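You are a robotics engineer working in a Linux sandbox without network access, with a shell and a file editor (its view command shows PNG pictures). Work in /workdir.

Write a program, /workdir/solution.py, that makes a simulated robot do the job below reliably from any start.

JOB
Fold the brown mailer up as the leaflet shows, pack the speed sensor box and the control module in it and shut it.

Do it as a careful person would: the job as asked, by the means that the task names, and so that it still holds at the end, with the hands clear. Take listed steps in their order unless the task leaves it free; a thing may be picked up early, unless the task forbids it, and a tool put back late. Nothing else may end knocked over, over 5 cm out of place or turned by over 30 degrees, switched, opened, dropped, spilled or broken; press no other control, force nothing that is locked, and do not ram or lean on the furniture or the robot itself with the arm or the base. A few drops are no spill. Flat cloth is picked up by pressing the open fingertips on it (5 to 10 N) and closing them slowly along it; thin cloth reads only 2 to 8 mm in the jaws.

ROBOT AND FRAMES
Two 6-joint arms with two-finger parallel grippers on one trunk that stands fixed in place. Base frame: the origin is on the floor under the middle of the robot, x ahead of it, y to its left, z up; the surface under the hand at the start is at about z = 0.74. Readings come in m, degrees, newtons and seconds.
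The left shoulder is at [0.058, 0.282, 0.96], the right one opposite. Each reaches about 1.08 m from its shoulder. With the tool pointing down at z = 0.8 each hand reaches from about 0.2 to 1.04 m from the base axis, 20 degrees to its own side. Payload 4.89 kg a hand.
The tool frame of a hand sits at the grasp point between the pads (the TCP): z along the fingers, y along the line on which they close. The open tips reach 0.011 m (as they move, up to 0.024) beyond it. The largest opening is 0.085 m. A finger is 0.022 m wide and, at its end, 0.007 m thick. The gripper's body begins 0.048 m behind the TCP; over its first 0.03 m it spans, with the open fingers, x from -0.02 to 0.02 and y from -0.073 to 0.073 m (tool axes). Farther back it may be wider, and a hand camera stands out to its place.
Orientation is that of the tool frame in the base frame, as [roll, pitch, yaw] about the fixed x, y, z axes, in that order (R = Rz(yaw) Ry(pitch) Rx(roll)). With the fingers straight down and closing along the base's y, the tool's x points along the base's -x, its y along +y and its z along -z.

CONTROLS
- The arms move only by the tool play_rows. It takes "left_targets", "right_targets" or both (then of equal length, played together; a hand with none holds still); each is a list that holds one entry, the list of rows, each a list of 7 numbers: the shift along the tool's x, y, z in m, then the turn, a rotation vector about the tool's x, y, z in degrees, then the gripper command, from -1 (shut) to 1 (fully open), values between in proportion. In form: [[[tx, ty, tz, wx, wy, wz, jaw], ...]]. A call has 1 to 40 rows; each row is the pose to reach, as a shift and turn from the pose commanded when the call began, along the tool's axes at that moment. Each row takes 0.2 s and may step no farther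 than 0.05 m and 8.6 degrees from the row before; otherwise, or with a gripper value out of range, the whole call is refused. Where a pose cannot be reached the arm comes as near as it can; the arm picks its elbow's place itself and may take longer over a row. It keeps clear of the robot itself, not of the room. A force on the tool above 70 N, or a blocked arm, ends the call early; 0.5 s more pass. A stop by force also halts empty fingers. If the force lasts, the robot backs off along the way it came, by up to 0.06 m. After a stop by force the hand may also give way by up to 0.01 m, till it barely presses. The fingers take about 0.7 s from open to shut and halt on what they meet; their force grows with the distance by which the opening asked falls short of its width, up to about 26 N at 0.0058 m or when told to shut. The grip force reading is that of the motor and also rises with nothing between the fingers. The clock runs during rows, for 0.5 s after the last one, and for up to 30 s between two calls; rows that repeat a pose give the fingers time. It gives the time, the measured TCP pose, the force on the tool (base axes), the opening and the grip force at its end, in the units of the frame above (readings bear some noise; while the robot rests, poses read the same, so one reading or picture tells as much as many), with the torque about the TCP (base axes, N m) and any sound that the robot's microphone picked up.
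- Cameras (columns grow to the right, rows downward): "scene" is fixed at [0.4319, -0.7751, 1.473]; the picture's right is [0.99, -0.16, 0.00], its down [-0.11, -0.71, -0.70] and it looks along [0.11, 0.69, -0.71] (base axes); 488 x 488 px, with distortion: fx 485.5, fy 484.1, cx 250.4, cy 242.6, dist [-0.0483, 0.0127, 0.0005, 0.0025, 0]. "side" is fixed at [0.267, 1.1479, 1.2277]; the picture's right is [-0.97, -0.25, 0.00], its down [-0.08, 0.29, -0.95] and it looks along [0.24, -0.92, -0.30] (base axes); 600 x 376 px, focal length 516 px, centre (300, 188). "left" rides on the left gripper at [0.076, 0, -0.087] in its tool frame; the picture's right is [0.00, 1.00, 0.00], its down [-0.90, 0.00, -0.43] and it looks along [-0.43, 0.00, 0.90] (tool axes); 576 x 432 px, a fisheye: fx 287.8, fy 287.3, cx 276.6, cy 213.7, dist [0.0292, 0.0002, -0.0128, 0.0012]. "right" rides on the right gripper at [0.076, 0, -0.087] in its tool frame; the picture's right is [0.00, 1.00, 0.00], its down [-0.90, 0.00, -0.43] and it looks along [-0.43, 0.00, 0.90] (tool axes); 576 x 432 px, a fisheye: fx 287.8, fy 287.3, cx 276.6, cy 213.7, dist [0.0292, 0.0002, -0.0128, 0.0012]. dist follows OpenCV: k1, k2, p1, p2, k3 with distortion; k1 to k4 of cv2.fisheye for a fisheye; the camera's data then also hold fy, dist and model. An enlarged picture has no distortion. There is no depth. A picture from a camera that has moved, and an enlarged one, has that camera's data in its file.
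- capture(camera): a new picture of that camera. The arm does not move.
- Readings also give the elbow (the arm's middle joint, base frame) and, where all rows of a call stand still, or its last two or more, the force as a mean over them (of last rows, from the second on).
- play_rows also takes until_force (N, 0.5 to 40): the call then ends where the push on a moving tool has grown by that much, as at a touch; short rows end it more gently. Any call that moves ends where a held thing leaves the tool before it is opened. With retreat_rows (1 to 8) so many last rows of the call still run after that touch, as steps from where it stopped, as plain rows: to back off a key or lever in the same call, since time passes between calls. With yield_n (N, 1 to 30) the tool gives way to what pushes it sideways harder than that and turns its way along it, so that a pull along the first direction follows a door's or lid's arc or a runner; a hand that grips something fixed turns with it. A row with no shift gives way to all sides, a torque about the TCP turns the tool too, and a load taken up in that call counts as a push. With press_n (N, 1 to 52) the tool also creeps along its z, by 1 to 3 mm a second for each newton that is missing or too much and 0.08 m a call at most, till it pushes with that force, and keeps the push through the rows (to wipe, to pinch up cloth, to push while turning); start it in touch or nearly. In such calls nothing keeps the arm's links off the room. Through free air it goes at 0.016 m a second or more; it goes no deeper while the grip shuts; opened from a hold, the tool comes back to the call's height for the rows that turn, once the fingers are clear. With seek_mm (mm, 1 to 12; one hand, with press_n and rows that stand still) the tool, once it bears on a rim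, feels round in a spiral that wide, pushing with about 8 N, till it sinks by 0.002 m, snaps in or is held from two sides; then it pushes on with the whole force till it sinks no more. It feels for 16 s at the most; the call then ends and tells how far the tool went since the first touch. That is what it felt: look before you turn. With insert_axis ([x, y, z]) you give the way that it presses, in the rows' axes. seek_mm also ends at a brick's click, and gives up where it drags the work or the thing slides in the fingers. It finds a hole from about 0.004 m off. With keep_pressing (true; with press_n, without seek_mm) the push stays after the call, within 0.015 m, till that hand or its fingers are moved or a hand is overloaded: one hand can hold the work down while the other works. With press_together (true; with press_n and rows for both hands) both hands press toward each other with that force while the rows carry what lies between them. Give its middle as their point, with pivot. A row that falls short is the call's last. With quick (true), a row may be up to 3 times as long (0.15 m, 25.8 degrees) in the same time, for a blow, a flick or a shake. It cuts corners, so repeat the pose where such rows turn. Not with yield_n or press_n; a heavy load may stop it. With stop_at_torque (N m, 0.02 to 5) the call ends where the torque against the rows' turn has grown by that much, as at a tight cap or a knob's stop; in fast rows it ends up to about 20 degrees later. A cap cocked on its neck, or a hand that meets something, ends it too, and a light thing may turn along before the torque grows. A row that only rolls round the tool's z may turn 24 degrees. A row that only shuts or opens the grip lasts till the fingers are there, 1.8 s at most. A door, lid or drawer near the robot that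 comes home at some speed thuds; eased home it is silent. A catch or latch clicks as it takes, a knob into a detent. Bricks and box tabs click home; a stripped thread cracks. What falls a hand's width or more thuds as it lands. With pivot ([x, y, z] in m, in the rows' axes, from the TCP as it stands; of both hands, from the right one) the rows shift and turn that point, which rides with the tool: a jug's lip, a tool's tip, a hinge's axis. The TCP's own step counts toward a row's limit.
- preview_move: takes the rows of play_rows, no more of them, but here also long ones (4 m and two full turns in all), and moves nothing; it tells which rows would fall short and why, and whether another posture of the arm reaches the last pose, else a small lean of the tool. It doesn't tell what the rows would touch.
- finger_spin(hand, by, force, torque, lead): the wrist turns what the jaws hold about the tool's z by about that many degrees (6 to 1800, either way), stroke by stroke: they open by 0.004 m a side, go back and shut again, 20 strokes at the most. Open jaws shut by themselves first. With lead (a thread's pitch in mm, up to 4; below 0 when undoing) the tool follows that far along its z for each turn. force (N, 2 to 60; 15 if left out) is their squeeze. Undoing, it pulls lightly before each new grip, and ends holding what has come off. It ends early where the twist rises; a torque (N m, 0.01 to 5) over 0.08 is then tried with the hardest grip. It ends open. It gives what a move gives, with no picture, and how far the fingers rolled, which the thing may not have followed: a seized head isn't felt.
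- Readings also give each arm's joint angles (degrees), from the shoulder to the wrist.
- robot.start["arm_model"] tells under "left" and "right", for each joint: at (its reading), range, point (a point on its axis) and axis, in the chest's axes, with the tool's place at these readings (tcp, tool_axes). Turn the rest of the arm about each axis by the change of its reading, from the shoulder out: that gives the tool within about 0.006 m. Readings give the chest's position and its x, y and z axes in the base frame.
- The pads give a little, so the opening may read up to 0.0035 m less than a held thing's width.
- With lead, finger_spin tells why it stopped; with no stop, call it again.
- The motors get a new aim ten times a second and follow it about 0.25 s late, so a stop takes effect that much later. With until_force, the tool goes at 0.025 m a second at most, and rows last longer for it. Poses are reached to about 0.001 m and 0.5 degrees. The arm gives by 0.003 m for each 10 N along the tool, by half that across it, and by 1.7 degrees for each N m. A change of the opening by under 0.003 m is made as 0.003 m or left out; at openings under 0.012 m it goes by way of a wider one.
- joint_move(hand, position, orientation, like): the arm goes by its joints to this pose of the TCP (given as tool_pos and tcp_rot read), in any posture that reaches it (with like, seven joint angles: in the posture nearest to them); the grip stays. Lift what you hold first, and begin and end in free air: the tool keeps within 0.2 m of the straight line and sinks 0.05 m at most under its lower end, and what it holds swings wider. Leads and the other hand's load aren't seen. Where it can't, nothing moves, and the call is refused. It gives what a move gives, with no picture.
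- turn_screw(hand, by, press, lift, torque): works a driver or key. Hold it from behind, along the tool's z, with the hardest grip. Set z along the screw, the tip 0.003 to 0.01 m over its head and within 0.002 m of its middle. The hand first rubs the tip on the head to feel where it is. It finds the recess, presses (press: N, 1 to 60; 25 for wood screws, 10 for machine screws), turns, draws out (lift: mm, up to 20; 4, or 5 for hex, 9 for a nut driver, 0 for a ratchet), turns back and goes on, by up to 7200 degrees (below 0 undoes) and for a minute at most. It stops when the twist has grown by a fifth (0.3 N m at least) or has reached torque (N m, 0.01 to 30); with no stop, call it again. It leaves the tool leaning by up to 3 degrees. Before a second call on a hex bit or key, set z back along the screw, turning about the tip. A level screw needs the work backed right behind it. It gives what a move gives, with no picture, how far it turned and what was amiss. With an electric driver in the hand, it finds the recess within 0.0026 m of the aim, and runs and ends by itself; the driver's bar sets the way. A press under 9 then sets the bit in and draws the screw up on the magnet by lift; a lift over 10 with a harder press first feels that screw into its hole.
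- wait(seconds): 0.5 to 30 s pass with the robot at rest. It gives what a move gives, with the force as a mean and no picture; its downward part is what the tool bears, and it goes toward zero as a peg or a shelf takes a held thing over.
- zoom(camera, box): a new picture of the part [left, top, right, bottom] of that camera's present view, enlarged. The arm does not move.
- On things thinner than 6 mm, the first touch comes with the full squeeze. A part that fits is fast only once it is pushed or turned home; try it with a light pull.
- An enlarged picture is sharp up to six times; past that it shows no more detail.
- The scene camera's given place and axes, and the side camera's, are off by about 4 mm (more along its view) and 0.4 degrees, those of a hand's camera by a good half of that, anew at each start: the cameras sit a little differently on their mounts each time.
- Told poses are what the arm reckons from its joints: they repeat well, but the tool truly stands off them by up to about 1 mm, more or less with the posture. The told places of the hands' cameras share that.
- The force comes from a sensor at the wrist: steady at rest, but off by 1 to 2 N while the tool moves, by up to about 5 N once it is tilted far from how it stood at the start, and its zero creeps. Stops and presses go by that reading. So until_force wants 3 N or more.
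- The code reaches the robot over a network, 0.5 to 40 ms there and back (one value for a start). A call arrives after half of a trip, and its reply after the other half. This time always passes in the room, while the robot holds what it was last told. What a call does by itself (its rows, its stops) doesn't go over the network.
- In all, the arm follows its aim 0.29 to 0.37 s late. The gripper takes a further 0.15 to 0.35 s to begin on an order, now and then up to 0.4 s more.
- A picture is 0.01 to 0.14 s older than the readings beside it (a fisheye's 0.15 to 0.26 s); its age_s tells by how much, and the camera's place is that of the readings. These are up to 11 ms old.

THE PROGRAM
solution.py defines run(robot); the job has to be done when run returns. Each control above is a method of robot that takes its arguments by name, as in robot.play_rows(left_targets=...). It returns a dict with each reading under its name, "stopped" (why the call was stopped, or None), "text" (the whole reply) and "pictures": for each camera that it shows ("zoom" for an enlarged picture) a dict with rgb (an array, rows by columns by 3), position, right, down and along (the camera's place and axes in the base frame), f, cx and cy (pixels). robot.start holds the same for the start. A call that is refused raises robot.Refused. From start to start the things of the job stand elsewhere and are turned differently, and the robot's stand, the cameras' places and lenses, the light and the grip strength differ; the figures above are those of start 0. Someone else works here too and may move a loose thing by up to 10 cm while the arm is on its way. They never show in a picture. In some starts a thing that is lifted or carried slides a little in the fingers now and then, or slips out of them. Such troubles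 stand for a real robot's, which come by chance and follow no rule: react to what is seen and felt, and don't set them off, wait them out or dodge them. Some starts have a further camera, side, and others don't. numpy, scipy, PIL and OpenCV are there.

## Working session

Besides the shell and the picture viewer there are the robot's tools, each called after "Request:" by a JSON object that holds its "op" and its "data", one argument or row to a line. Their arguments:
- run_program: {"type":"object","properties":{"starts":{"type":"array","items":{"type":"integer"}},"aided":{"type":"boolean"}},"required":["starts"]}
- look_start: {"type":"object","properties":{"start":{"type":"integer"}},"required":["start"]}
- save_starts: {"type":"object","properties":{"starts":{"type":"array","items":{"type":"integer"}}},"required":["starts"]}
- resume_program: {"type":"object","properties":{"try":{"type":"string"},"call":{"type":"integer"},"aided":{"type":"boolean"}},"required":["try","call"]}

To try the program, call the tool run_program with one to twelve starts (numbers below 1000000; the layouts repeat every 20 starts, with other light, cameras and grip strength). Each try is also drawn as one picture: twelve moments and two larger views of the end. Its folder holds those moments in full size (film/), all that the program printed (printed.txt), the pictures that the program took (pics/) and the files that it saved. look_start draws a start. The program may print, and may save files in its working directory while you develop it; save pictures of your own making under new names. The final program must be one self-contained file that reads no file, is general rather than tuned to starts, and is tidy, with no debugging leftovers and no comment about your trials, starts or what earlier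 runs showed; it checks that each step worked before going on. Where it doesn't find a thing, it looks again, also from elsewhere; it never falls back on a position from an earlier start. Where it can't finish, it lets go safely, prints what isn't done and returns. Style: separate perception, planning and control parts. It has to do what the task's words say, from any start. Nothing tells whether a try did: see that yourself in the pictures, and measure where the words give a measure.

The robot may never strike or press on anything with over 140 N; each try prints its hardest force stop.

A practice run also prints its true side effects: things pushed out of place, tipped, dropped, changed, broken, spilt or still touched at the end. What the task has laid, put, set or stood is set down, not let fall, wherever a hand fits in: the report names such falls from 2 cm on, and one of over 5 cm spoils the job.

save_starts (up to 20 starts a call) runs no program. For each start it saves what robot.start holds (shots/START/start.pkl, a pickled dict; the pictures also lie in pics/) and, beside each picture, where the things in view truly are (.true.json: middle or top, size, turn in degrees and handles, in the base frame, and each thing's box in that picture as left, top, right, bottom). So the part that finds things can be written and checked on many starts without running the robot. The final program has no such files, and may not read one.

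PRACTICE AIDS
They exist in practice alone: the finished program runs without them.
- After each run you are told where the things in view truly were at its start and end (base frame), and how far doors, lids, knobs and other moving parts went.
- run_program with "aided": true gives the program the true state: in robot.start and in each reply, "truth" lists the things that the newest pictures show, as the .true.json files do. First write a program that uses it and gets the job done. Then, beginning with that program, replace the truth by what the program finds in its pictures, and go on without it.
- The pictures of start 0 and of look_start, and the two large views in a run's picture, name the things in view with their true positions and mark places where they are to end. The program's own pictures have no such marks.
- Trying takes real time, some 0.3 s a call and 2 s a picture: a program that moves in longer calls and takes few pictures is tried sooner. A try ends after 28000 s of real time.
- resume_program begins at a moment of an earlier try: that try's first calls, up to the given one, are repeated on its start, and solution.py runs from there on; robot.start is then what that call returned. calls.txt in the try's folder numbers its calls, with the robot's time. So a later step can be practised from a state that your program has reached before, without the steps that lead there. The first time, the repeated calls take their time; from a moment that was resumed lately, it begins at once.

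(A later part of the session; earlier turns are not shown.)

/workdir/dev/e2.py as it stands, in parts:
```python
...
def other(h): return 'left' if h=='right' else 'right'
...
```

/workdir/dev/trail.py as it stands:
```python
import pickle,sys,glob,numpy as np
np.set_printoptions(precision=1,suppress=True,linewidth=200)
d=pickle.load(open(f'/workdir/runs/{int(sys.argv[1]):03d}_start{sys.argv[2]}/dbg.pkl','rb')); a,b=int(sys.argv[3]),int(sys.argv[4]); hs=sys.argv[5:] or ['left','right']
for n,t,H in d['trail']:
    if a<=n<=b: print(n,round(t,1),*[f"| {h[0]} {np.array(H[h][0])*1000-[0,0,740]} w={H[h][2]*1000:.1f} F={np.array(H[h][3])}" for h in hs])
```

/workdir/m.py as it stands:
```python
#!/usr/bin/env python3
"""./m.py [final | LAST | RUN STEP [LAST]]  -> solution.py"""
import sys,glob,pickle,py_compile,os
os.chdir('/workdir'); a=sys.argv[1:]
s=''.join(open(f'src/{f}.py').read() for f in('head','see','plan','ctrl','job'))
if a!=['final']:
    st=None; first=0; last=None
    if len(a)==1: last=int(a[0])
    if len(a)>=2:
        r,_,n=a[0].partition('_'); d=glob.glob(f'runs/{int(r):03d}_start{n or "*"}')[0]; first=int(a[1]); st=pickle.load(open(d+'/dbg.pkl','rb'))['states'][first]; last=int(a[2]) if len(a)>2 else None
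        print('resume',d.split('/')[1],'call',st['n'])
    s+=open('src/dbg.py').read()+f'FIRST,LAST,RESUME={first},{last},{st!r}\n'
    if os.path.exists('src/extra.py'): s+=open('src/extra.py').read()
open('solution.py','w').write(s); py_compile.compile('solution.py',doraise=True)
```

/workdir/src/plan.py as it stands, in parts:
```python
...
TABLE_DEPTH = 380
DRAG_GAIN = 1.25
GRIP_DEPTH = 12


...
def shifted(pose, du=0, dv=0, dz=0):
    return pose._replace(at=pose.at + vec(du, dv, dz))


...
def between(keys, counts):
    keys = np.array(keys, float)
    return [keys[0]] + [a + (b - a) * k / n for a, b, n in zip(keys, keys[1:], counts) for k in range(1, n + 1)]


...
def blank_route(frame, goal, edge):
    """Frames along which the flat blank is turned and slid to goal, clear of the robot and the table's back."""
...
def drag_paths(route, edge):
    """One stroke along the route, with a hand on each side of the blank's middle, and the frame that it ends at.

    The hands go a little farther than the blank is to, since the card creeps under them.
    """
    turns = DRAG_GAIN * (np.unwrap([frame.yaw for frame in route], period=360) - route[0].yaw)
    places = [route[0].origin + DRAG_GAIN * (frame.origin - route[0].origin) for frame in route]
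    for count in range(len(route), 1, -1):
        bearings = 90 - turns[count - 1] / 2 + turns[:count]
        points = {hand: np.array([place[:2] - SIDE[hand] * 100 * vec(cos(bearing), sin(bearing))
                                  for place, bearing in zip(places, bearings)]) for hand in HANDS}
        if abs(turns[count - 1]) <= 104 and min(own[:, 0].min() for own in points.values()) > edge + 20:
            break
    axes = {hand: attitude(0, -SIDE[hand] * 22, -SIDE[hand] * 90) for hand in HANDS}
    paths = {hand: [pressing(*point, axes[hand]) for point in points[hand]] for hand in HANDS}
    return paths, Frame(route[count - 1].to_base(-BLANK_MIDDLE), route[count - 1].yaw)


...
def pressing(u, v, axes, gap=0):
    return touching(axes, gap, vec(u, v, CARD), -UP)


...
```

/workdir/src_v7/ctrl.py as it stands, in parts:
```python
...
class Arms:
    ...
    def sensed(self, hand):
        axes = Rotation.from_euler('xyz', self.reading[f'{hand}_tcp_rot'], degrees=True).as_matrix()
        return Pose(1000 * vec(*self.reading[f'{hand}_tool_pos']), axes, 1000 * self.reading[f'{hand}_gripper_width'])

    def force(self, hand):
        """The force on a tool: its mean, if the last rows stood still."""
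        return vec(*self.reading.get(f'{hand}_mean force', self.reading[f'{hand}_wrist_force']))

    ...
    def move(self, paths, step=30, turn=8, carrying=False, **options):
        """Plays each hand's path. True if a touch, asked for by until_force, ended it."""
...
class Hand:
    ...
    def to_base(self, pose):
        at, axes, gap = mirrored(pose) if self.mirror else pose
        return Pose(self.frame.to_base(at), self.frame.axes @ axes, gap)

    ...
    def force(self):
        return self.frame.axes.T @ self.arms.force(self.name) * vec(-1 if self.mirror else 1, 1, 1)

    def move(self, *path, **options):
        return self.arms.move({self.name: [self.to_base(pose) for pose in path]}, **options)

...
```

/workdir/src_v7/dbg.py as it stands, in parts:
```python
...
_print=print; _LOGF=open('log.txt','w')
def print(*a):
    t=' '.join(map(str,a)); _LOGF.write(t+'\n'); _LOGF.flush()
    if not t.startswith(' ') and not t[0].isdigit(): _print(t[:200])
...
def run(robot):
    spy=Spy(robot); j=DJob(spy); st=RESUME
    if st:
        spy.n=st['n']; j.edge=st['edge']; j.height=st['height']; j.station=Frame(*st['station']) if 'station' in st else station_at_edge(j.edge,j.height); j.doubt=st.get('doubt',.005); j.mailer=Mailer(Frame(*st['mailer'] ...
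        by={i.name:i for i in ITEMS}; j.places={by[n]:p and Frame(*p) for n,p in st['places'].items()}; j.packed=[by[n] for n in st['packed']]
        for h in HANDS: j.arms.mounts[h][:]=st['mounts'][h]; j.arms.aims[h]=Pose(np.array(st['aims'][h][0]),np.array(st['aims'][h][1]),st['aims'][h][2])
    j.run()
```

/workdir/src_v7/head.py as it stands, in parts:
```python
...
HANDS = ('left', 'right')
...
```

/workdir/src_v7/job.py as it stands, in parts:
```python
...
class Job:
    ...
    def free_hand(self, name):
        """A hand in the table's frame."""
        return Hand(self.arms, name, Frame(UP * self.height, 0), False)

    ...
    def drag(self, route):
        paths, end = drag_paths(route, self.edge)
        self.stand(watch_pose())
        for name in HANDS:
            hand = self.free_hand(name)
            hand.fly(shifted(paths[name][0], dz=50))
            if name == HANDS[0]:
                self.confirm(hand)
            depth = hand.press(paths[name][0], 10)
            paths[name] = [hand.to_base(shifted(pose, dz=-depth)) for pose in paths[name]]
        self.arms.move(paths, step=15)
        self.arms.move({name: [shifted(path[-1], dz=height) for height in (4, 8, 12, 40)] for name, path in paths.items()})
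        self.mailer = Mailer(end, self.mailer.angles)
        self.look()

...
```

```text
truly, at the end (base frame, m): brown mailer middle [0.454, 0.006, 0.741], turned -89.0 degrees; speed sensor box middle [0.444, 0.004, 0.752], turned 97.0 degrees; brown mailer inside top [0.458, 0.006, 0.743], turned -89.0 degrees; control module middle [0.442, -0.007, 0.77], turned -82.0 degrees; brown mailer left wall top middle [0.453, 0.091, 0.801], turned to 93.2 degrees (shut 90.0, open 0.0); brown mailer right wall top middle [0.455, -0.079, 0.801], turned to 91.6 degrees (shut 90.0, open 0.0); brown mailer left back ear middle [0.482, 0.092, 0.77], turned to 89.5 degrees (shut 90.0, open 0.0); brown mailer left outer wall middle [0.453, 0.095, 0.772], turned to 89.6 degrees (shut 90.0, open 0.0); brown mailer left lid wing middle [0.455, 0.082, 0.777], turned to 92.9 degrees (shut 90.0, open 0.0); brown mailer right back ear middle [0.483, -0.079, 0.77], turned to 89.5 degrees (shut 90.0, open 0.0); brown mailer left inner wall middle [0.453, 0.088, 0.772], turned to 86.1 degrees (shut 90.0, open 0.0); brown mailer right outer wall middle [0.455, -0.082, 0.772], turned to 89.5 degrees (shut 90.0, open 0.0); brown mailer right lid wing middle [0.456, -0.07, 0.777], turned to 92.1 degrees (shut 90.0, open 0.0); brown mailer right inner wall middle [0.455, -0.075, 0.772], turned to 87.7 degrees (shut 90.0, open 0.0); brown mailer left front ear middle [0.424, 0.091, 0.77], turned to 89.4 degrees (shut 90.0, open 0.0); brown mailer right front ear middle [0.426, -0.079, 0.77], turned to 89.4 degrees (shut 90.0, open 0.0)
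truly, parts that move: brown mailer left front ear turns from 90 (shut) to 0 (open) degrees: -0 at the start, -64.3 to 158.9 on the way, 89.4 at the end; brown mailer front wall turns from 90 (shut) to 0 (open) degrees: 0 at the start, 0 to 157 on the way, 89.2 at the end; brown mailer left outer wall turns from 90 (shut) to 0 (open) degrees: -0 at the start, -0.1 to 90.4 on the way, 89.6 at the end; brown mailer left wall top turns from 90 (shut) to 0 (open) degrees: -0 at the start, -0 to 94.8 on the way, 93.2 at the end; brown mailer left inner wall turns from 90 (shut) to 0 (open) degrees: -0 at the start, -0.1 to 137.6 on the way, 86.1 at the end; brown mailer right lid wing turns from 90 (shut) to 0 (open) degrees: 0 at the start, 0 to 172 on the way, 92.1 at the end; brown mailer right back ear turns from 90 (shut) to 0 (open) degrees: 0 at the start, -52.3 to 156.2 on the way, 89.5 at the end; brown mailer right inner wall turns from 90 (shut) to 0 (open) degrees: -0 at the start, -0.1 to 138.8 on the way, 87.7 at the end
The mailer is folded, packed and shut.

start 56: the program ran to its end; ended at 837 s after 403 calls; force stops 0; side effects: none; picture: runs/078_start56/film.png
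truly, at the start (base frame, m): brown mailer middle [0.574, -0.046, 0.741], turned 50.0 degrees; speed sensor box middle [0.57, 0.24, 0.749], turned 31.0 degrees; brown mailer inside top [0.571, -0.043, 0.743], turned 50.0 degrees; control module middle [0.63, -0.322, 0.749], turned 115.0 degrees; brown mailer left front ear middle [0.567, -0.18, 0.741], turned to -0.0 degrees (shut 90.0, open 0.0); brown mailer right lid wing middle [0.514, 0.134, 0.741], turned to 0.0 degrees (shut 90.0, open 0.0); brown mailer left inner wall middle [0.456, -0.187, 0.741], turned to -0.0 degrees (shut 90.0, open 0.0); brown mailer left wall top middle [0.477, -0.162, 0.741], turned to -0.0 degrees (shut 90.0, open 0.0); brown mailer left outer wall middle [0.498, -0.137, 0.741], turned to -0.0 degrees (shut 90.0, open 0.0); brown mailer right back ear middle [0.582, 0.088, 0.741], turned to 0.0 degrees (shut 90.0, open 0.0); brown mailer front wall middle [0.637, -0.098, 0.741], turned to 0.0 degrees (shut 90.0, open 0.0); brown mailer tuck flap middle [0.392, 0.107, 0.741], turned to -0.0 degrees (shut 90.0, open 0.0); brown mailer lid middle [0.451, 0.058, 0.741], turned to -0.0 degrees (shut 90.0, open 0.0); brown mailer back wall middle [0.512, 0.007, 0.741], turned to -0.0 degrees (shut 90.0, open 0.0); brown mailer left back ear middle [0.444, -0.077, 0.741], turned to 0.0 degrees (shut 90.0, open 0.0); brown mailer right wall top middle [0.672, 0.071, 0.741], turned to -0.0 degrees (shut 90.0, open 0.0)
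truly, at the end (base frame, m): brown mailer middle [0.458, 0.003, 0.741], turned -89.0 degrees; speed sensor box middle [0.454, 0.001, 0.752], turned -89.0 degrees; brown mailer inside top [0.462, 0.003, 0.743], turned -89.0 degrees; control module middle [0.454, 0.011, 0.77], turned 91.0 degrees; brown mailer left wall top middle [0.457, 0.088, 0.801], turned to 93.2 degrees (shut 90.0, open 0.0); brown mailer right wall top middle [0.459, -0.082, 0.801], turned to 92.9 degrees (shut 90.0, open 0.0); brown mailer left back ear middle [0.485, 0.088, 0.77], turned to 89.5 degrees (shut 90.0, open 0.0); brown mailer right back ear middle [0.488, -0.082, 0.77], turned to 89.5 degrees (shut 90.0, open 0.0); brown mailer left outer wall middle [0.457, 0.091, 0.772], turned to 89.6 degrees (shut 90.0, open 0.0); brown mailer left lid wing middle [0.458, 0.079, 0.777], turned to 91.7 degrees (shut 90.0, open 0.0); brown mailer right outer wall middle [0.459, -0.086, 0.772], turned to 89.6 degrees (shut 90.0, open 0.0); brown mailer right lid wing middle [0.46, -0.073, 0.777], turned to 92.2 degrees (shut 90.0, open 0.0); brown mailer left inner wall middle [0.457, 0.084, 0.772], turned to 86.1 degrees (shut 90.0, open 0.0); brown mailer right inner wall middle [0.459, -0.079, 0.772], turned to 86.4 degrees (shut 90.0, open 0.0); brown mailer left front ear middle [0.427, 0.087, 0.77], turned to 89.4 degrees (shut 90.0, open 0.0); brown mailer right front ear middle [0.43, -0.083, 0.77], turned to 89.4 degrees (shut 90.0, open 0.0)
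truly, parts that move: brown mailer left front ear turns from 90 (shut) to 0 (open) degrees: -0 at the start, -65.9 to 159.8 on the way, 89.4 at the end; brown mailer right lid wing turns from 90 (shut) to 0 (open) degrees: 0 at the start, 0 to 172 on the way, 92.2 at the end; brown mailer left inner wall turns from 90 (shut) to 0 (open) degrees: -0 at the start, -0.1 to 134.9 on the way, 86.1 at the end; brown mailer left wall top turns from 90 (shut) to 0 (open) degrees: -0 at the start, -0 to 94.7 on the way, 93.2 at the end; brown mailer left outer wall turns from 90 (shut) to 0 (open) degrees: -0 at the start, -0.1 to 90.5 on the way, 89.6 at the end; brown mailer right back ear turns from 90 (shut) to 0 (open) degrees: 0 at the start, -52.6 to 157.3 on the way, 89.5 at the end; brown mailer front wall turns from 90 (shut) to 0 (open) degrees: 0 at the start, 0 to 157.6 on the way, 89.2 at the end; brown mailer tuck flap turns from 90 (shut) to 0 (open) degrees: -0 at the start, -0 to 89.6 on the way, 88.2 at the end
The mailer is folded, packed and shut.

start 57: the program ran to its end; ended at 855 s after 417 calls; force stops 0; side effects: none; picture: runs/078_start57/film.png
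truly, at the start (base frame, m): brown mailer middle [0.665, 0.009, 0.741], turned 59.0 degrees; speed sensor box middle [0.668, 0.227, 0.749], turned -56.0 degrees; brown mailer inside top [0.662, 0.011, 0.743], turned 59.0 degrees; control module middle [0.639, -0.448, 0.749], turned 168.0 degrees; brown mailer left inner wall middle [0.569, -0.148, 0.741], turned to -0.0 degrees (shut 90.0, open 0.0); brown mailer left wall top middle [0.586, -0.12, 0.741], turned to -0.0 degrees (shut 90.0, open 0.0); brown mailer right back ear middle [0.653, 0.143, 0.741], turned to 0.0 degrees (shut 90.0, open 0.0); brown mailer right lid wing middle [0.579, 0.178, 0.741], turned to 0.0 degrees (shut 90.0, open 0.0); brown mailer left outer wall middle [0.604, -0.092, 0.741], turned to -0.0 degrees (shut 90.0, open 0.0); brown mailer left front ear middle [0.678, -0.124, 0.741], turned to -0.0 degrees (shut 90.0, open 0.0); brown mailer right wall top middle [0.744, 0.139, 0.741], turned to -0.0 degrees (shut 90.0, open 0.0); brown mailer right inner wall middle [0.761, 0.167, 0.741], turned to -0.0 degrees (shut 90.0, open 0.0); brown mailer right outer wall middle [0.727, 0.11, 0.741], turned to -0.0 degrees (shut 90.0, open 0.0); brown mailer back wall middle [0.595, 0.052, 0.741], turned to -0.0 degrees (shut 90.0, open 0.0); brown mailer lid middle [0.527, 0.093, 0.741], turned to -0.0 degrees (shut 90.0, open 0.0); brown mailer left back ear middle [0.541, -0.041, 0.741], turned to 0.0 degrees (shut 90.0, open 0.0)
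truly, at the end (base frame, m): brown mailer middle [0.546, 0.001, 0.741], turned -92.0 degrees; speed sensor box middle [0.543, 0.002, 0.752], turned -91.0 degrees; brown mailer inside top [0.55, 0.001, 0.743], turned -92.0 degrees; control module middle [0.541, -0.005, 0.77], turned -92.0 degrees; brown mailer left wall top middle [0.549, 0.086, 0.801], turned to 93.0 degrees (shut 90.0, open 0.0); brown mailer right wall top middle [0.543, -0.084, 0.801], turned to 93.1 degrees (shut 90.0, open 0.0); brown mailer left back ear middle [0.577, 0.085, 0.77], turned to 89.5 degrees (shut 90.0, open 0.0); brown mailer right back ear middle [0.571, -0.085, 0.77], turned to 89.5 degrees (shut 90.0, open 0.0); brown mailer left outer wall middle [0.549, 0.09, 0.772], turned to 89.5 degrees (shut 90.0, open 0.0); brown mailer left lid wing middle [0.55, 0.077, 0.777], turned to 92.1 degrees (shut 90.0, open 0.0); brown mailer left inner wall middle [0.548, 0.083, 0.772], turned to 86.3 degrees (shut 90.0, open 0.0); brown mailer right outer wall middle [0.543, -0.087, 0.772], turned to 89.6 degrees (shut 90.0, open 0.0); brown mailer right lid wing middle [0.544, -0.075, 0.777], turned to 92.3 degrees (shut 90.0, open 0.0); brown mailer right inner wall middle [0.543, -0.08, 0.772], turned to 86.2 degrees (shut 90.0, open 0.0); brown mailer left front ear middle [0.519, 0.087, 0.77], turned to 89.4 degrees (shut 90.0, open 0.0); brown mailer right front ear middle [0.514, -0.083, 0.77], turned to 89.4 degrees (shut 90.0, open 0.0)
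truly, parts that move: brown mailer left inner wall turns from 90 (shut) to 0 (open) degrees: -0 at the start, -0 to 137.5 on the way, 86.3 at the end; brown mailer left wall top turns from 90 (shut) to 0 (open) degrees: -0 at the start, -0 to 94.5 on the way, 93 at the end; brown mailer right back ear turns from 90 (shut) to 0 (open) degrees: 0 at the start, -49.9 to 155.5 on the way, 89.5 at the end; brown mailer right lid wing turns from 90 (shut) to 0 (open) degrees: 0 at the start, 0 to 172 on the way, 92.3 at the end; brown mailer left outer wall turns from 90 (shut) to 0 (open) degrees: -0 at the start, -0.1 to 90.4 on the way, 89.5 at the end; brown mailer left front ear turns from 90 (shut) to 0 (open) degrees: -0 at the start, -61.6 to 156.9 on the way, 89.4 at the end; brown mailer right wall top turns from 90 (shut) to 0 (open) degrees: -0 at the start, -0 to 94.5 on the way, 93.1 at the end; brown mailer right inner wall turns from 90 (shut) to 0 (open) degrees: -0 at the start, -0.1 to 138.9 on the way, 86.2 at the end
The mailer is folded, packed and shut.

start 58: the program ran to its end; ended at 912 s after 429 calls; force stops 0; side effects: none; picture: runs/078_start58/film.png
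truly, at the start (base frame, m): brown mailer middle [0.6, 0.026, 0.741], turned 56.0 degrees; speed sensor box middle [0.706, 0.351, 0.749], turned -49.0 degrees; brown mailer inside top [0.597, 0.028, 0.743], turned 56.0 degrees; control module middle [0.483, -0.299, 0.749], turned 88.0 degrees; brown mailer right inner wall middle [0.703, 0.179, 0.741], turned to -0.0 degrees (shut 90.0, open 0.0); brown mailer left front ear middle [0.607, -0.108, 0.741], turned to -0.0 degrees (shut 90.0, open 0.0); brown mailer left inner wall middle [0.497, -0.127, 0.741], turned to -0.0 degrees (shut 90.0, open 0.0); brown mailer right wall top middle [0.685, 0.152, 0.741], turned to -0.0 degrees (shut 90.0, open 0.0); brown mailer right back ear middle [0.594, 0.16, 0.741], turned to 0.0 degrees (shut 90.0, open 0.0); brown mailer left wall top middle [0.515, -0.1, 0.741], turned to -0.0 degrees (shut 90.0, open 0.0); brown mailer right outer wall middle [0.666, 0.125, 0.741], turned to -0.0 degrees (shut 90.0, open 0.0); brown mailer right lid wing middle [0.521, 0.198, 0.741], turned to 0.0 degrees (shut 90.0, open 0.0); brown mailer left outer wall middle [0.534, -0.072, 0.741], turned to -0.0 degrees (shut 90.0, open 0.0); brown mailer right front ear middle [0.727, 0.071, 0.741], turned to -0.0 degrees (shut 90.0, open 0.0); brown mailer front wall middle [0.668, -0.019, 0.741], turned to 0.0 degrees (shut 90.0, open 0.0); brown mailer left back ear middle [0.474, -0.018, 0.741], turned to 0.0 degrees (shut 90.0, open 0.0)
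truly, at the end (base frame, m): brown mailer middle [0.491, 0.012, 0.741], turned -94.0 degrees; speed sensor box middle [0.487, 0.011, 0.752], turned -95.0 degrees; brown mailer inside top [0.495, 0.012, 0.743], turned -94.0 degrees; control module middle [0.487, 0.02, 0.77], turned 87.0 degrees; brown mailer left wall top middle [0.497, 0.097, 0.801], turned to 93.2 degrees (shut 90.0, open 0.0); brown mailer right wall top middle [0.485, -0.073, 0.801], turned to 93.2 degrees (shut 90.0, open 0.0); brown mailer left back ear middle [0.525, 0.095, 0.77], turned to 89.5 degrees (shut 90.0, open 0.0); brown mailer left outer wall middle [0.497, 0.101, 0.772], turned to 89.5 degrees (shut 90.0, open 0.0); brown mailer left lid wing middle [0.497, 0.088, 0.777], turned to 91.7 degrees (shut 90.0, open 0.0); brown mailer left inner wall middle [0.496, 0.093, 0.772], turned to 86.1 degrees (shut 90.0, open 0.0); brown mailer right back ear middle [0.514, -0.075, 0.77], turned to 89.5 degrees (shut 90.0, open 0.0); brown mailer left front ear middle [0.467, 0.099, 0.77], turned to 89.4 degrees (shut 90.0, open 0.0); brown mailer right outer wall middle [0.485, -0.076, 0.772], turned to 89.6 degrees (shut 90.0, open 0.0); brown mailer right lid wing middle [0.487, -0.064, 0.777], turned to 91.9 degrees (shut 90.0, open 0.0); brown mailer right inner wall middle [0.486, -0.069, 0.772], turned to 86.1 degrees (shut 90.0, open 0.0); brown mailer lid middle [0.491, 0.012, 0.799], turned to 91.4 degrees (shut 90.0, open 0.0)
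truly, parts that move: brown mailer right inner wall turns from 90 (shut) to 0 (open) degrees: -0 at the start, -0 to 138.3 on the way, 86.1 at the end; brown mailer left front ear turns from 90 (shut) to 0 (open) degrees: -0 at the start, -62.1 to 160.1 on the way, 89.4 at the end; brown mailer left inner wall turns from 90 (shut) to 0 (open) degrees: -0 at the start, -0.1 to 133.3 on the way, 86.1 at the end; brown mailer right wall top turns from 90 (shut) to 0 (open) degrees: -0 at the start, -0 to 94.8 on the way, 93.2 at the end; brown mailer right back ear turns from 90 (shut) to 0 (open) degrees: 0 at the start, -55.6 to 153.1 on the way, 89.5 at the end; brown mailer left wall top turns from 90 (shut) to 0 (open) degrees: -0 at the start, -0 to 94.8 on the way, 93.2 at the end; brown mailer right outer wall turns from 90 (shut) to 0 (open) degrees: -0 at the start, -0 to 90.5 on the way, 89.6 at the end; brown mailer right lid wing turns from 90 (shut) to 0 (open) degrees: 0 at the start, 0 to 172 on the way, 91.9 at the end
Trouble while trying to fold the right ears in: an ear jams.
The mailer is folded, packed and shut.

start 59: the program ran to its end; ended at 852 s after 399 calls; force stops 0; side effects: none; picture: runs/078_start59/film.png
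truly, at the start (base frame, m): brown mailer middle [0.712, 0.092, 0.741], turned 36.0 degrees; speed sensor box middle [0.584, 0.477, 0.749], turned -84.0 degrees; brown mailer inside top [0.71, 0.095, 0.743], turned 36.0 degrees; control module middle [0.69, -0.211, 0.749], turned -147.0 degrees; brown mailer tuck flap middle [0.571, 0.283, 0.741], turned to -0.0 degrees (shut 90.0, open 0.0); brown mailer right lid wing middle [0.696, 0.281, 0.741], turned to 0.0 degrees (shut 90.0, open 0.0); brown mailer lid middle [0.616, 0.222, 0.741], turned to -0.0 degrees (shut 90.0, open 0.0); brown mailer left inner wall middle [0.563, -0.017, 0.741], turned to -0.0 degrees (shut 90.0, open 0.0); brown mailer left wall top middle [0.59, 0.002, 0.741], turned to -0.0 degrees (shut 90.0, open 0.0); brown mailer left front ear middle [0.673, -0.036, 0.741], turned to -0.0 degrees (shut 90.0, open 0.0); brown mailer left outer wall middle [0.616, 0.022, 0.741], turned to -0.0 degrees (shut 90.0, open 0.0); brown mailer left lid wing middle [0.537, 0.163, 0.741], turned to 0.0 degrees (shut 90.0, open 0.0); brown mailer back wall middle [0.664, 0.158, 0.741], turned to -0.0 degrees (shut 90.0, open 0.0); brown mailer right back ear middle [0.751, 0.22, 0.741], turned to 0.0 degrees (shut 90.0, open 0.0); brown mailer left back ear middle [0.578, 0.093, 0.741], turned to 0.0 degrees (shut 90.0, open 0.0); brown mailer right outer wall middle [0.807, 0.162, 0.741], turned to -0.0 degrees (shut 90.0, open 0.0)
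truly, at the end (base frame, m): brown mailer middle [0.539, 0.007, 0.741], turned -93.0 degrees; speed sensor box middle [0.535, 0.006, 0.752], turned -91.0 degrees; brown mailer inside top [0.543, 0.007, 0.743], turned -93.0 degrees; control module middle [0.534, 0.0, 0.77], turned -93.0 degrees; brown mailer left wall top middle [0.543, 0.092, 0.802], turned to 84.0 degrees (shut 90.0, open 0.0); brown mailer right wall top middle [0.535, -0.078, 0.801], turned to 92.4 degrees (shut 90.0, open 0.0); brown mailer left back ear middle [0.572, 0.091, 0.77], turned to 89.5 degrees (shut 90.0, open 0.0); brown mailer left outer wall middle [0.544, 0.095, 0.772], turned to 89.6 degrees (shut 90.0, open 0.0); brown mailer left lid wing middle [0.544, 0.083, 0.777], turned to 92.5 degrees (shut 90.0, open 0.0); brown mailer left inner wall middle [0.543, 0.088, 0.773], turned to 95.2 degrees (shut 90.0, open 0.0); brown mailer right back ear middle [0.564, -0.079, 0.77], turned to 89.5 degrees (shut 90.0, open 0.0); brown mailer right outer wall middle [0.535, -0.081, 0.772], turned to 89.5 degrees (shut 90.0, open 0.0); brown mailer right lid wing middle [0.537, -0.069, 0.777], turned to 91.2 degrees (shut 90.0, open 0.0); brown mailer right inner wall middle [0.536, -0.074, 0.772], turned to 86.9 degrees (shut 90.0, open 0.0); brown mailer left front ear middle [0.514, 0.093, 0.77], turned to 89.4 degrees (shut 90.0, open 0.0); brown mailer right front ear middle [0.506, -0.077, 0.77], turned to 89.4 degrees (shut 90.0, open 0.0)
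truly, parts that move: brown mailer tuck flap turns from 90 (shut) to 0 (open) degrees: -0 at the start, -0 to 88.1 on the way, 88.1 at the end; brown mailer right lid wing turns from 90 (shut) to 0 (open) degrees: 0 at the start, 0 to 172 on the way, 91.2 at the end; brown mailer lid turns from 90 (shut) to 0 (open) degrees: -0 at the start, -79.5 to 91.5 on the way, 91.4 at the end; brown mailer left inner wall turns from 90 (shut) to 0 (open) degrees: -0 at the start, -0.1 to 137.9 on the way, 95.2 at the end; brown mailer left wall top turns from 90 (shut) to 0 (open) degrees: -0 at the start, -0 to 85.5 on the way, 84 at the end; brown mailer left front ear turns from 90 (shut) to 0 (open) degrees: -0 at the start, -61.9 to 158.1 on the way, 89.4 at the end; brown mailer left outer wall turns from 90 (shut) to 0 (open) degrees: -0 at the start, -0.1 to 90.5 on the way, 89.6 at the end; brown mailer left lid wing turns from 90 (shut) to 0 (open) degrees: 0 at the start, 0 to 172 on the way, 92.5 at the end
The mailer is folded, packed and shut.
```

```bash
cd /workdir; ls src; sed -n 1,12p runs/078_start50/log.txt | cut -c1-230; python3 dev/trail.py 78 50 14 50 | cut -c1-170; echo; grep -n -B4 -A8 "ear jams" runs/078_start58/log.txt | cut -c1-230; for s in 50 51 52 53 54 55 56 57 58 59; do echo -n "$s: "; grep -E '^[0-9]+ ' runs/078_start$s/log.txt | sed 's/.*F=//' | tr '\n' ' '; grep -c click runs/078_start$s/log.txt; done
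```

```text
ctrl.py
dbg.py
head.py
job.py
plan.py
see.py
  [6] edge 259.0 at [ 32.4 145.4] -25.7 mis 0.005 err [1.6 0.5] -0.4
0 find the mailer and th t=5 F=2
   [14] NOTE stopped in row 3 (left hand): the force on the tool changed by as much as was asked; the commanded pose now lies on the row's line, as far along as the tool got
   [41] NOTE stopped in row 16 (right hand): the force on the tool passed its limit at 74 N (the readings are from after the stop); the commanded pose is now the measured on
Trouble while trying to lay the blank straight at the table's edge: a move ended early (stopped in row 16 (right hand): the force on the tool passed its limit at 74 N (the readings are from after the stop); the commanded pose is n
  [48] look at [19.3 11.9] -19.6 mis 0.010 err [2.5 2. ] -0.4
  [61] look at [ 3.3 -2.2] -8.4 mis 0.010 err [2.5 1.2] -0.6
  [75] look at [-1.4 -4.7] -2.9 mis 0.010 err [2.6 1. ] -0.6
  [90] look at [-0.6 -1.2] -1.0 mis 0.009 err [2.3 0.7] -0.3
1 lay the blank straight t=165 F=14
  [104] cal [ 1.1 -1.9 -1.   0.3  2.2 -2.2] [ 1.9  0.3 -0.5 -3.7  1.3  1. ] at [-2.3 -2.6] -0.4 mis 0.002 err [ 0.6 -0.7] 0.3
2 measure the cameras ag t=184 F=2
14 32.0 | l [399.2 385.1  27.4] w=45.2 F=[ 0.4 -0.1 -0.5] | r [ 576.2 -219.5  283.1] w=85.2 F=[ 0.9  0.3 -0.6]
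15 33.6 | l [399.2 385.1  27.5] w=72.8 F=[ 0.5 -0.1 -0. ] | r [ 576.2 -219.5  283.1] w=85.2 F=[ 0.6  0.2 -0.4]
16 35.1 | l [398.7 384.8 137.5] w=85.2 F=[ 0.2 -0.2  0. ] | r [ 576.2 -219.4  283.1] w=85.2 F=[0.2 1.1 0.1]
18 37.1 | l [399.  385.3 270.4] w=85.2 F=[ 0.  -0.3 -0.5] | r [ 576.3 -219.4  283.1] w=85.2 F=[ 0.4  0.8 -0.3]
19 39.7 | l [398.5 384.8 270.1] w=85.2 F=[ 0.2 -0.3  0.3] | r [ 393.  -286.5  138.1] w=85.2 F=[-0.4  0.8  0.4]
21 41.4 | l [398.5 384.8 270.1] w=85.2 F=[ 0.2 -0.4  0. ] | r [ 393.9 -283.8   61.5] w=76.0 F=[0.2 0.8 0.2]
22 43.4 | l [398.5 384.8 270.1] w=85.2 F=[ 0.2 -0.4 -0.1] | r [ 393.4 -283.4   26.4] w=76.0 F=[-0.1  0.7  0. ]
23 44.8 | l [398.5 384.8 270.1] w=85.2 F=[ 0.2 -0.3  0. ] | r [ 393.5 -283.4   26.5] w=50.1 F=[-0.   0.9  0.3]
24 45.8 | l [398.5 384.8 270.1] w=85.2 F=[ 0.1 -0.4  0.1] | r [ 393.7 -283.5   39.1] w=50.1 F=[ 0.3  1.7 -1.3]
25 47.6 | l [398.7 384.9 269.8] w=85.2 F=[ 0.3 -0.3  0. ] | r [ 400.1 -385.2   38.1] w=50.1 F=[-0.8  0.7 -0.9]
26 48.9 | l [398.7 384.9 269.8] w=85.2 F=[ 0.2 -0.4  0.1] | r [ 400.2 -385.1   26.6] w=50.1 F=[ 0.3  1.  -0.4]
27 50.3 | l [398.6 385.  269.8] w=85.2 F=[ 0.2 -0.4 -0. ] | r [ 400.1 -385.1   26.7] w=76.4 F=[0.2 1.2 0.5]
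28 51.7 | l [398.6 384.9 269.8] w=85.2 F=[-0.1 -0.3 -0.1] | r [ 398.9 -384.4  136.4] w=83.2 F=[-0.3  1.  -0.2]
30 53.7 | l [398.7 384.9 269.8] w=85.2 F=[-0.2 -0.5 -0.1] | r [ 398.3 -384.   269.8] w=83.2 F=[0.  0.1 0. ]
31 57.4 | l [447.9 209.8 276.7] w=85.2 F=[ 1.8  0.7 -0.1] | r [ 447.2 -209.2  276.2] w=83.2 F=[1.8 0.7 0.7]
32 62.0 | l [534.1  56.2  78.1] w=0.0 F=[ 1.1  0.3 -0.2] | r [ 447.2 -209.3  276.3] w=83.2 F=[1.8 0.1 0.9]
34 63.3 | l [534.2  56.1  36.1] w=0.0 F=[0.7 0.3 0.5] | r [ 447.2 -209.2  276.3] w=83.2 F=[1.6 0.5 1. ]
35 65.1 | l [534.5  56.3  29. ] w=0.0 F=[-1.5  0.5  9.5] | r [ 447.  -209.2  276.3] w=83.2 F=[1.9 0.3 0.8]
36 65.9 | l [534.5  56.3  28.9] w=0.0 F=[-1.9  0.6 12.4] | r [ 446.9 -209.2  276.4] w=83.2 F=[1.9 0.2 0.9]
37 70.5 | l [534.6  56.3  28.9] w=0.0 F=[-2.7  0.7 12.8] | r [ 479.  -138.3   77.9] w=0.0 F=[0.9 0.1 1.1]
38 71.8 | l [534.6  56.3  28.9] w=0.0 F=[-2.5  0.8 13. ] | r [ 479.7 -138.5   36.3] w=0.0 F=[0.  1.  0.8]
39 73.6 | l [534.6  56.3  28.9] w=0.0 F=[-1.7  0.4 12.4] | r [ 478.6 -138.6   29.1] w=0.0 F=[-2.7  0.9  9. ]
40 74.4 | l [534.6  56.3  28.9] w=0.0 F=[-1.4  0.8 11.9] | r [ 478.6 -138.6   29. ] w=0.0 F=[-3.6  0.7 12.5]
41 77.9 | l [375.9  71.1  29.3] w=0.0 F=[ 0.4  0.3 -0.1] | r [ 359.  -117.8   29.1] w=0.0 F=[1.2 0.2 0.7]
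42 79.3 | l [375.9  71.   29.3] w=0.0 F=[ 0.5  0.6 -0.3] | r [ 358.5 -125.4   47.1] w=0.0 F=[ 1.2  0.8 -0.3]
43 80.6 | l [375.9  70.9  29.4] w=0.0 F=[0.5 0.4 0.3] | r [ 358.3 -147.9  103.1] w=0.0 F=[0.4 1.1 0.7]
44 82.0 | l [375.7  78.7  47.2] w=0.0 F=[ 1.   0.7 -0.2] | r [ 358.5 -147.6  103. ] w=0.0 F=[0.1 1.2 0.3]
45 83.2 | l [374.4 101.4 103.1] w=0.0 F=[ 0.8  0.3 -0.3] | r [ 358.6 -147.5  103. ] w=0.0 F=[0.3 1.2 0.4]
46 87.6 | l [448.3 209.4 276.9] w=84.8 F=[1.3 1.2 0. ] | r [ 447.4 -210.4  276.5] w=85.2 F=[1.6 0.6 0.8]
49 89.4 | l [448.3 209.4 277. ] w=84.8 F=[ 1.4  1.1 -0.1] | r [ 447.3 -210.4  276.5] w=85.2 F=[1.5 0.7 0.6]
50 94.0 | l [395.3  72.   78.2] w=0.0 F=[ 0.5  0.6 -0.2] | r [ 447.3 -210.4  276.5] w=85.2 F=[1.8 0.9 0.3]

23-  [216] look at [ 1.5 -2.5] -2.2 mis 0.003 err [ 0.8 -0.2] -0.0 front=79 back=90 Lbe=-27/-28 Rbe=-27/-28
24-8 fold the back wall up t=439 F=46
25-  [223] pinch at [-1.9  0.9] -0.1  err [-0.5  0.3] 0.3 back=87/88
26-   [226] NOTE stopped in row 32 (right hand): the force on the tool changed by as much as was asked; the commanded pose now lies on the row's line, as far along as the tool g
27:Trouble while trying to fold the right ears in: an ear jams.
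28-  [234] look at [-3.3  0.4] 0.3 mis 0.003 err [ 0.1 -0.2] -0.0 front=90 back=88 Rfe=-30 Rbe=9/50
29-  [239] pinch at [-3.9  1.2] 0.3  err [-0.1 -0.5] -0.2 back=87/87 Rbe=9/50!
30-  [254] look at [-3.3  1.3] 0.2 mis 0.003 err [0.7 0.3] 0.2 front=90 back=78 Rfe=85/83 Rbe=83/80
31-9 fold the right ears in t=532 F=3
32-  [259] pinch at [-3.1 -0.4] 0.2  err [ 0.5 -0.2] 0.0 back=78/77
33-  [274] look at [-3.3 -0.3] 0.3 mis 0.002 front=90 back=78 Lfe=83/83 Lbe=83/81
34-10 fold the left ears in t=588 F=3
35-  [279] pinch at [-2.8 -0.4] 0.2  err [ 0.6 -0.6] 0.1 back=78/78
50: 2 14 2 29 31 30 32 42 42 3 3 38 40 4 2 2 7 2 29 2
51: 2 14 7 29 32 28 32 41 47 8 6 40 43 6 7 6 13 6 31 2
52: 1 14 5 29 31 30 35 40 45 5 5 43 51 6 5 5 8 5 31 2
53: 2 13 4 31 30 29 33 43 43 3 4 54 45 4 2 3 9 3 30 2
54: 2 18 3 32 33 32 33 42 47 2 3 43 36 4 2 3 5 2 31 2
55: 1 12 3 28 29 30 34 41 44 3 2 41 39 4 2 3 6 2 29 2
56: 1 14 2 30 30 29 35 39 45 3 2 45 43 3 2 2 6 1 30 2
57: 2 14 3 30 28 31 33 41 38 2 3 49 40 2 3 3 6 2 30 2
58: 2 14 3 32 31 30 34 41 46 3 3 44 35 4 3 3 8 3 29 2
59: 3 14 4 31 30 30 34 42 46 3 4 44 45 4 3 3 10 4 29 2
```

```bash
cd /workdir && python3 - <<'E'
import glob,cv2,numpy as np,os
T=[]
for s in range(50,60):
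    p=sorted(glob.glob(f'runs/078_start{s}/pics/*_right.png'),key=lambda p:int(os.path.basename(p).split('_')[0]))[-1]
    im=cv2.imread(p)[0:190,170:400]; cv2.putText(im,str(s),(4,16),0,.6,(0,255,255),2); T.append(im)
cv2.imwrite('v/a.png',np.vstack([np.hstack(T[:5]),np.hstack(T[5:])]))
E
```

```text
(no output)
```

View /workdir/v/a.png

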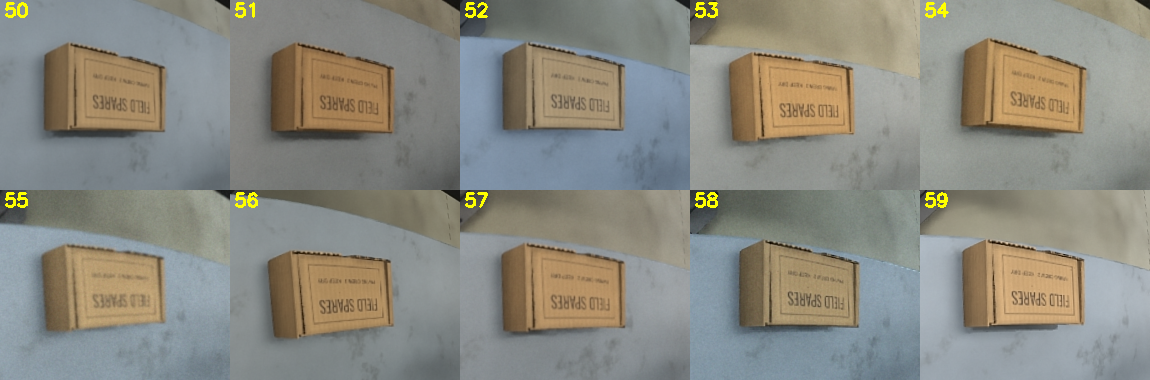

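```bash
cd /workdir && cat > src/extra.py <<'E'

def _exp(s):
    route=blank_route(s.mailer.frame,s.station,s.edge); paths,end=drag_paths(route,s.edge)
    for n in HANDS: _print(n,[p.at[:2].round().tolist() for p in paths[n]])
    for n in HANDS:
        h=s.free_hand(n); paths[n]=[h.to_base(shifted(p,dz=-3.5)) for p in paths[n]]; s.arms.aims[n]=paths[n][0]
    for k,step in enumerate(STEPS):
        try:
            s.arms.move({n:(p if k%2==0 else p[::-1]) for n,p in paths.items()},step=step)
            _print('step',step,'ok',[(s.arms.sensed(n).at.round().tolist(),s.arms.force(n).round().tolist(),round(s.arms.sensed(n).gap,1)) for n in HANDS])
        except Trouble as t:
            _print('step',step,str(t)[:110]); return
STEPS=[15,15,15,15,15,15]
Job.run=_exp
E
python3 - <<'E'
import subprocess
print(subprocess.run(['./m.py','78_50','1','2'],capture_output=True,text=True,cwd='/workdir').stdout)
E
sed -n 38,44p runs/078_start50/calls.txt; grep -n "^ *40 \|^40" runs/078_start50/calls.txt
```

```text
resume 078_start50 call 6

38 71.8 s play_rows
39 73.6 s play_rows
40 74.4 s play_rows
41 77.9 s play_rows
42 79.3 s play_rows
43 80.6 s play_rows
44 82.0 s play_rows
40:40 74.4 s play_rows
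400:400 818.0 s capture
401:401 818.0 s capture
402:402 822.7 s play_rows
403:403 822.7 s capture
404:404 823.9 s play_rows
405:405 827.2 s play_rows
406:406 829.0 s play_rows
407:407 829.8 s play_rows
408:408 834.0 s play_rows
409:409 835.4 s play_rows
```

Request:
{"op": "resume_program", "data": {
  "try": "078_start50",
  "call": 40
}}

```text
start 50: the program ran to its end; ended at 78 s after 1 calls; force stops 1, the hardest at 74 N; side effects: wj mailer right side is still touched; wj mailer left side is still touched; picture: runs/079_start50/film.png
truly, at the start (base frame, m): brown mailer middle [0.49, -0.031, 0.741], turned -115.0 degrees; speed sensor box middle [0.45, 0.228, 0.749], turned -75.0 degrees; brown mailer inside top [0.493, -0.032, 0.743], turned -115.0 degrees; control module middle [0.402, -0.289, 0.749], turned -38.0 degrees; brown mailer left inner wall middle [0.568, 0.136, 0.741], turned to -0.0 degrees (shut 90.0, open 0.0); brown mailer left wall top middle [0.554, 0.107, 0.741], turned to -0.0 degrees (shut 90.0, open 0.0); brown mailer left outer wall middle [0.54, 0.077, 0.741], turned to -0.0 degrees (shut 90.0, open 0.0); brown mailer left front ear middle [0.463, 0.101, 0.741], turned to -0.0 degrees (shut 90.0, open 0.0); brown mailer left back ear middle [0.608, 0.032, 0.741], turned to 0.0 degrees (shut 90.0, open 0.0); crew four box middle [0.94, -0.55, 0.82], turned -82.0 degrees; brown mailer left lid wing middle [0.678, -0.01, 0.741], turned to 0.0 degrees (shut 90.0, open 0.0); brown mailer right lid wing middle [0.593, -0.189, 0.741], turned to 0.0 degrees (shut 90.0, open 0.0); brown mailer front wall middle [0.416, 0.004, 0.741], turned to 0.0 degrees (shut 90.0, open 0.0); leaflet middle [0.89, 0.04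, 0.873], turned -89.0 degrees; brown mailer back wall middle [0.563, -0.065, 0.741], turned to -0.0 degrees (shut 90.0, open 0.0); brown mailer tuck flap middle [0.704, -0.132, 0.741], turned to -0.0 degrees (shut 90.0, open 0.0)
truly, at the end (base frame, m): brown mailer middle [0.355, -0.016, 0.742], turned -109.0 degrees; speed sensor box middle [0.398, 0.388, 0.749], turned -75.0 degrees; brown mailer inside top [0.358, -0.018, 0.743], turned -109.0 degrees; control module middle [0.408, -0.391, 0.749], turned -38.0 degrees; brown mailer left outer wall middle [0.393, 0.096, 0.742], turned to 0.0 degrees (shut 90.0, open 0.0); brown mailer right back ear middle [0.395, -0.144, 0.742], turned to 0.1 degrees (shut 90.0, open 0.0); brown mailer right outer wall middle [0.316, -0.128, 0.742], turned to -0.0 degrees (shut 90.0, open 0.0); brown mailer left wall top middle [0.404, 0.127, 0.742], turned to 0.0 degrees (shut 90.0, open 0.0); brown mailer right wall top middle [0.305, -0.16, 0.742], turned to 0.3 degrees (shut 90.0, open 0.0); brown mailer left front ear middle [0.314, 0.111, 0.742], turned to 0.0 degrees (shut 90.0, open 0.0); brown mailer left back ear middle [0.466, 0.059, 0.742], turned to 0.0 degrees (shut 90.0, open 0.0); brown mailer left inner wall middle [0.415, 0.158, 0.742], turned to -0.0 degrees (shut 90.0, open 0.0); brown mailer right inner wall middle [0.294, -0.19, 0.742], turned to 0.0 degrees (shut 90.0, open 0.0); brown mailer back wall middle [0.432, -0.043, 0.742], turned to 0.0 degrees (shut 90.0, open 0.0); brown mailer front wall middle [0.278, 0.01, 0.742], turned to 0.0 degrees (shut 90.0, open 0.0); brown mailer right front ear middle [0.244, -0.092, 0.742], turned to 0.0 degrees (shut 90.0, open 0.0)
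truly, parts that move: brown mailer left inner wall turns from 90 (shut) to 0 (open) degrees: -0 at the start, -0 to -0 on the way, -0 at the end; brown mailer left wall top turns from 90 (shut) to 0 (open) degrees: -0 at the start, -0 to -0 on the way, 0 at the end; brown mailer left outer wall turns from 90 (shut) to 0 (open) degrees: -0 at the start, -0 to -0 on the way, 0 at the end; brown mailer left front ear turns from 90 (shut) to 0 (open) degrees: -0 at the start, -0 to -0 on the way, 0 at the end; brown mailer left back ear turns from 90 (shut) to 0 (open) degrees: 0 at the start, 0 to 0 on the way, 0 at the end; brown mailer left lid wing turns from 90 (shut) to 0 (open) degrees: 0 at the start, 0 to 0 on the way, 0 at the end; brown mailer right lid wing turns from 90 (shut) to 0 (open) degrees: 0 at the start, 0 to 0 on the way, -0 at the end; brown mailer front wall turns from 90 (shut) to 0 (open) degrees: 0 at the start, 0 to 0 on the way, 0 at the end
left [[535.0, 56.0], [393.0, 56.0], [378.0, 69.0], [365.0, 80.0], [353.0, 90.0], [344.0, 99.0], [300.0, 107.0]]
right [[480.0, -138.0], [337.0, -138.0], [344.0, -130.0], [354.0, -121.0], [364.0, -111.0], [378.0, -99.0], [356.0, -87.0]]
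step 15 a move ended early (stopped in row 16 (right hand): the force on the tool passed its limit at 74 N (the readin
```

```bash
cd /workdir && python3 - <<'E'
def sub(f,a,b):
    s=open(f).read(); assert s.count(a)==1,(f,a,s.count(a)); open(f,'w').write(s.replace(a,b))
sub('src/plan.py','''    The hands go a little farther than the blank is to, since the card creeps under them.
''','''    The hands go a little farther than the blank is to, since the card creeps under them. Their poses come in
    pairs, one row apart, so that they keep their distance and don't work against each other.
''')
sub('src/plan.py','''    paths = {hand: [pressing(*point, axes[hand]) for point in points[hand]] for hand in HANDS}
''','''    rows = np.linalg.norm(np.diff(list(points.values()), axis=1), axis=2).max(0).astype(int) // DRAG_STEP + 1
    paths = {hand: [pressing(*point, axes[hand]) for point in between(points[hand], rows)] for hand in HANDS}
''')
sub('src/plan.py',"DRAG_GAIN = 1.25\n","DRAG_GAIN = 1.25\nDRAG_STEP = 15\n")
sub('src/job.py',"self.arms.move(paths, step=15)","self.arms.move(paths, step=DRAG_STEP)")
E
sed -i "/for n in HANDS: _print(n,/d; s/^STEPS=.*/STEPS=[15,15,15,15,15]/" src/extra.py; ./m.py 78_50 1 2
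```

```text
resume 078_start50 call 6
```

Request:
{"op": "resume_program", "data": {
  "try": "078_start50",
  "call": 40
}}

```text
start 50: the program ran to its end; ended at 83 s after 2 calls; force stops 1, the hardest at 70 N; side effects: wj mailer right side is still touched; wj mailer left side is still touched; picture: runs/080_start50/film.png
truly, at the start (base frame, m): brown mailer middle [0.49, -0.031, 0.741], turned -115.0 degrees; speed sensor box middle [0.45, 0.228, 0.749], turned -75.0 degrees; brown mailer inside top [0.493, -0.032, 0.743], turned -115.0 degrees; control module middle [0.402, -0.289, 0.749], turned -38.0 degrees; brown mailer left inner wall middle [0.568, 0.136, 0.741], turned to -0.0 degrees (shut 90.0, open 0.0); brown mailer left wall top middle [0.554, 0.107, 0.741], turned to -0.0 degrees (shut 90.0, open 0.0); brown mailer left outer wall middle [0.54, 0.077, 0.741], turned to -0.0 degrees (shut 90.0, open 0.0); brown mailer left front ear middle [0.463, 0.101, 0.741], turned to -0.0 degrees (shut 90.0, open 0.0); brown mailer left back ear middle [0.608, 0.032, 0.741], turned to 0.0 degrees (shut 90.0, open 0.0); crew four box middle [0.94, -0.55, 0.82], turned -82.0 degrees; brown mailer left lid wing middle [0.678, -0.01, 0.741], turned to 0.0 degrees (shut 90.0, open 0.0); brown mailer right lid wing middle [0.593, -0.189, 0.741], turned to 0.0 degrees (shut 90.0, open 0.0); brown mailer front wall middle [0.416, 0.004, 0.741], turned to 0.0 degrees (shut 90.0, open 0.0); leaflet middle [0.89, 0.04, 0.873], turned -89.0 degrees; brown mailer back wall middle [0.563, -0.065, 0.741], turned to -0.0 degrees (shut 90.0, open 0.0); brown mailer tuck flap middle [0.704, -0.132, 0.741], turned to -0.0 degrees (shut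 90.0, open 0.0)
truly, at the end (base frame, m): brown mailer middle [0.384, -0.029, 0.741], turned -116.0 degrees; speed sensor box middle [0.398, 0.388, 0.749], turned -75.0 degrees; brown mailer inside top [0.388, -0.031, 0.743], turned -116.0 degrees; control module middle [0.408, -0.391, 0.749], turned -38.0 degrees; brown mailer right outer wall middle [0.332, -0.136, 0.742], turned to 0.0 degrees (shut 90.0, open 0.0); brown mailer left outer wall middle [0.436, 0.077, 0.742], turned to 0.0 degrees (shut 90.0, open 0.0); brown mailer right wall top middle [0.317, -0.166, 0.742], turned to 0.2 degrees (shut 90.0, open 0.0); brown mailer right back ear middle [0.409, -0.161, 0.742], turned to 0.1 degrees (shut 90.0, open 0.0); brown mailer left wall top middle [0.451, 0.107, 0.742], turned to 0.1 degrees (shut 90.0, open 0.0); brown mailer left front ear middle [0.36, 0.102, 0.742], turned to 0.1 degrees (shut 90.0, open 0.0); brown mailer right inner wall middle [0.303, -0.195, 0.742], turned to 0.0 degrees (shut 90.0, open 0.0); brown mailer left back ear middle [0.503, 0.032, 0.742], turned to 0.0 degrees (shut 90.0, open 0.0); brown mailer left inner wall middle [0.465, 0.136, 0.742], turned to -0.0 degrees (shut 90.0, open 0.0); brown mailer right front ear middle [0.265, -0.09, 0.742], turned to 0.0 degrees (shut 90.0, open 0.0); brown mailer front wall middle [0.311, 0.007, 0.742], turned to 0.0 degrees (shut 90.0, open 0.0); brown mailer back wall middle [0.457, -0.065, 0.741], turned to 0.0 degrees (shut 90.0, open 0.0)
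truly, parts that move: brown mailer left inner wall turns from 90 (shut) to 0 (open) degrees: -0 at the start, -0 to -0 on the way, -0 at the end; brown mailer left wall top turns from 90 (shut) to 0 (open) degrees: -0 at the start, -0 to 0.1 on the way, 0.1 at the end; brown mailer left outer wall turns from 90 (shut) to 0 (open) degrees: -0 at the start, -0 to -0 on the way, 0 at the end; brown mailer left front ear turns from 90 (shut) to 0 (open) degrees: -0 at the start, -0 to 0.1 on the way, 0.1 at the end; brown mailer left back ear turns from 90 (shut) to 0 (open) degrees: 0 at the start, 0 to 0 on the way, 0 at the end; brown mailer left lid wing turns from 90 (shut) to 0 (open) degrees: 0 at the start, 0 to 0 on the way, 0 at the end; brown mailer right lid wing turns from 90 (shut) to 0 (open) degrees: 0 at the start, 0 to 0 on the way, -0 at the end; brown mailer front wall turns from 90 (shut) to 0 (open) degrees: 0 at the start, 0 to 0 on the way, 0 at the end
step 15 ok [([302.0, 107.0, 769.0], [5.0, 1.0, 12.0], 0.0), ([358.0, -89.0, 769.0], [5.0, -3.0, 12.0], 0.0)]
step 15 a move ended early (stopped in row 16 (right hand): the force on the tool passed its limit at 70 N (the readin
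```

```bash
cd /workdir && sed -i "s/^STEPS=.*/DRAG_STEP=7; STEPS=[7]*8/" src/extra.py; ./m.py 78_50 1 2
```

```text
resume 078_start50 call 6
```

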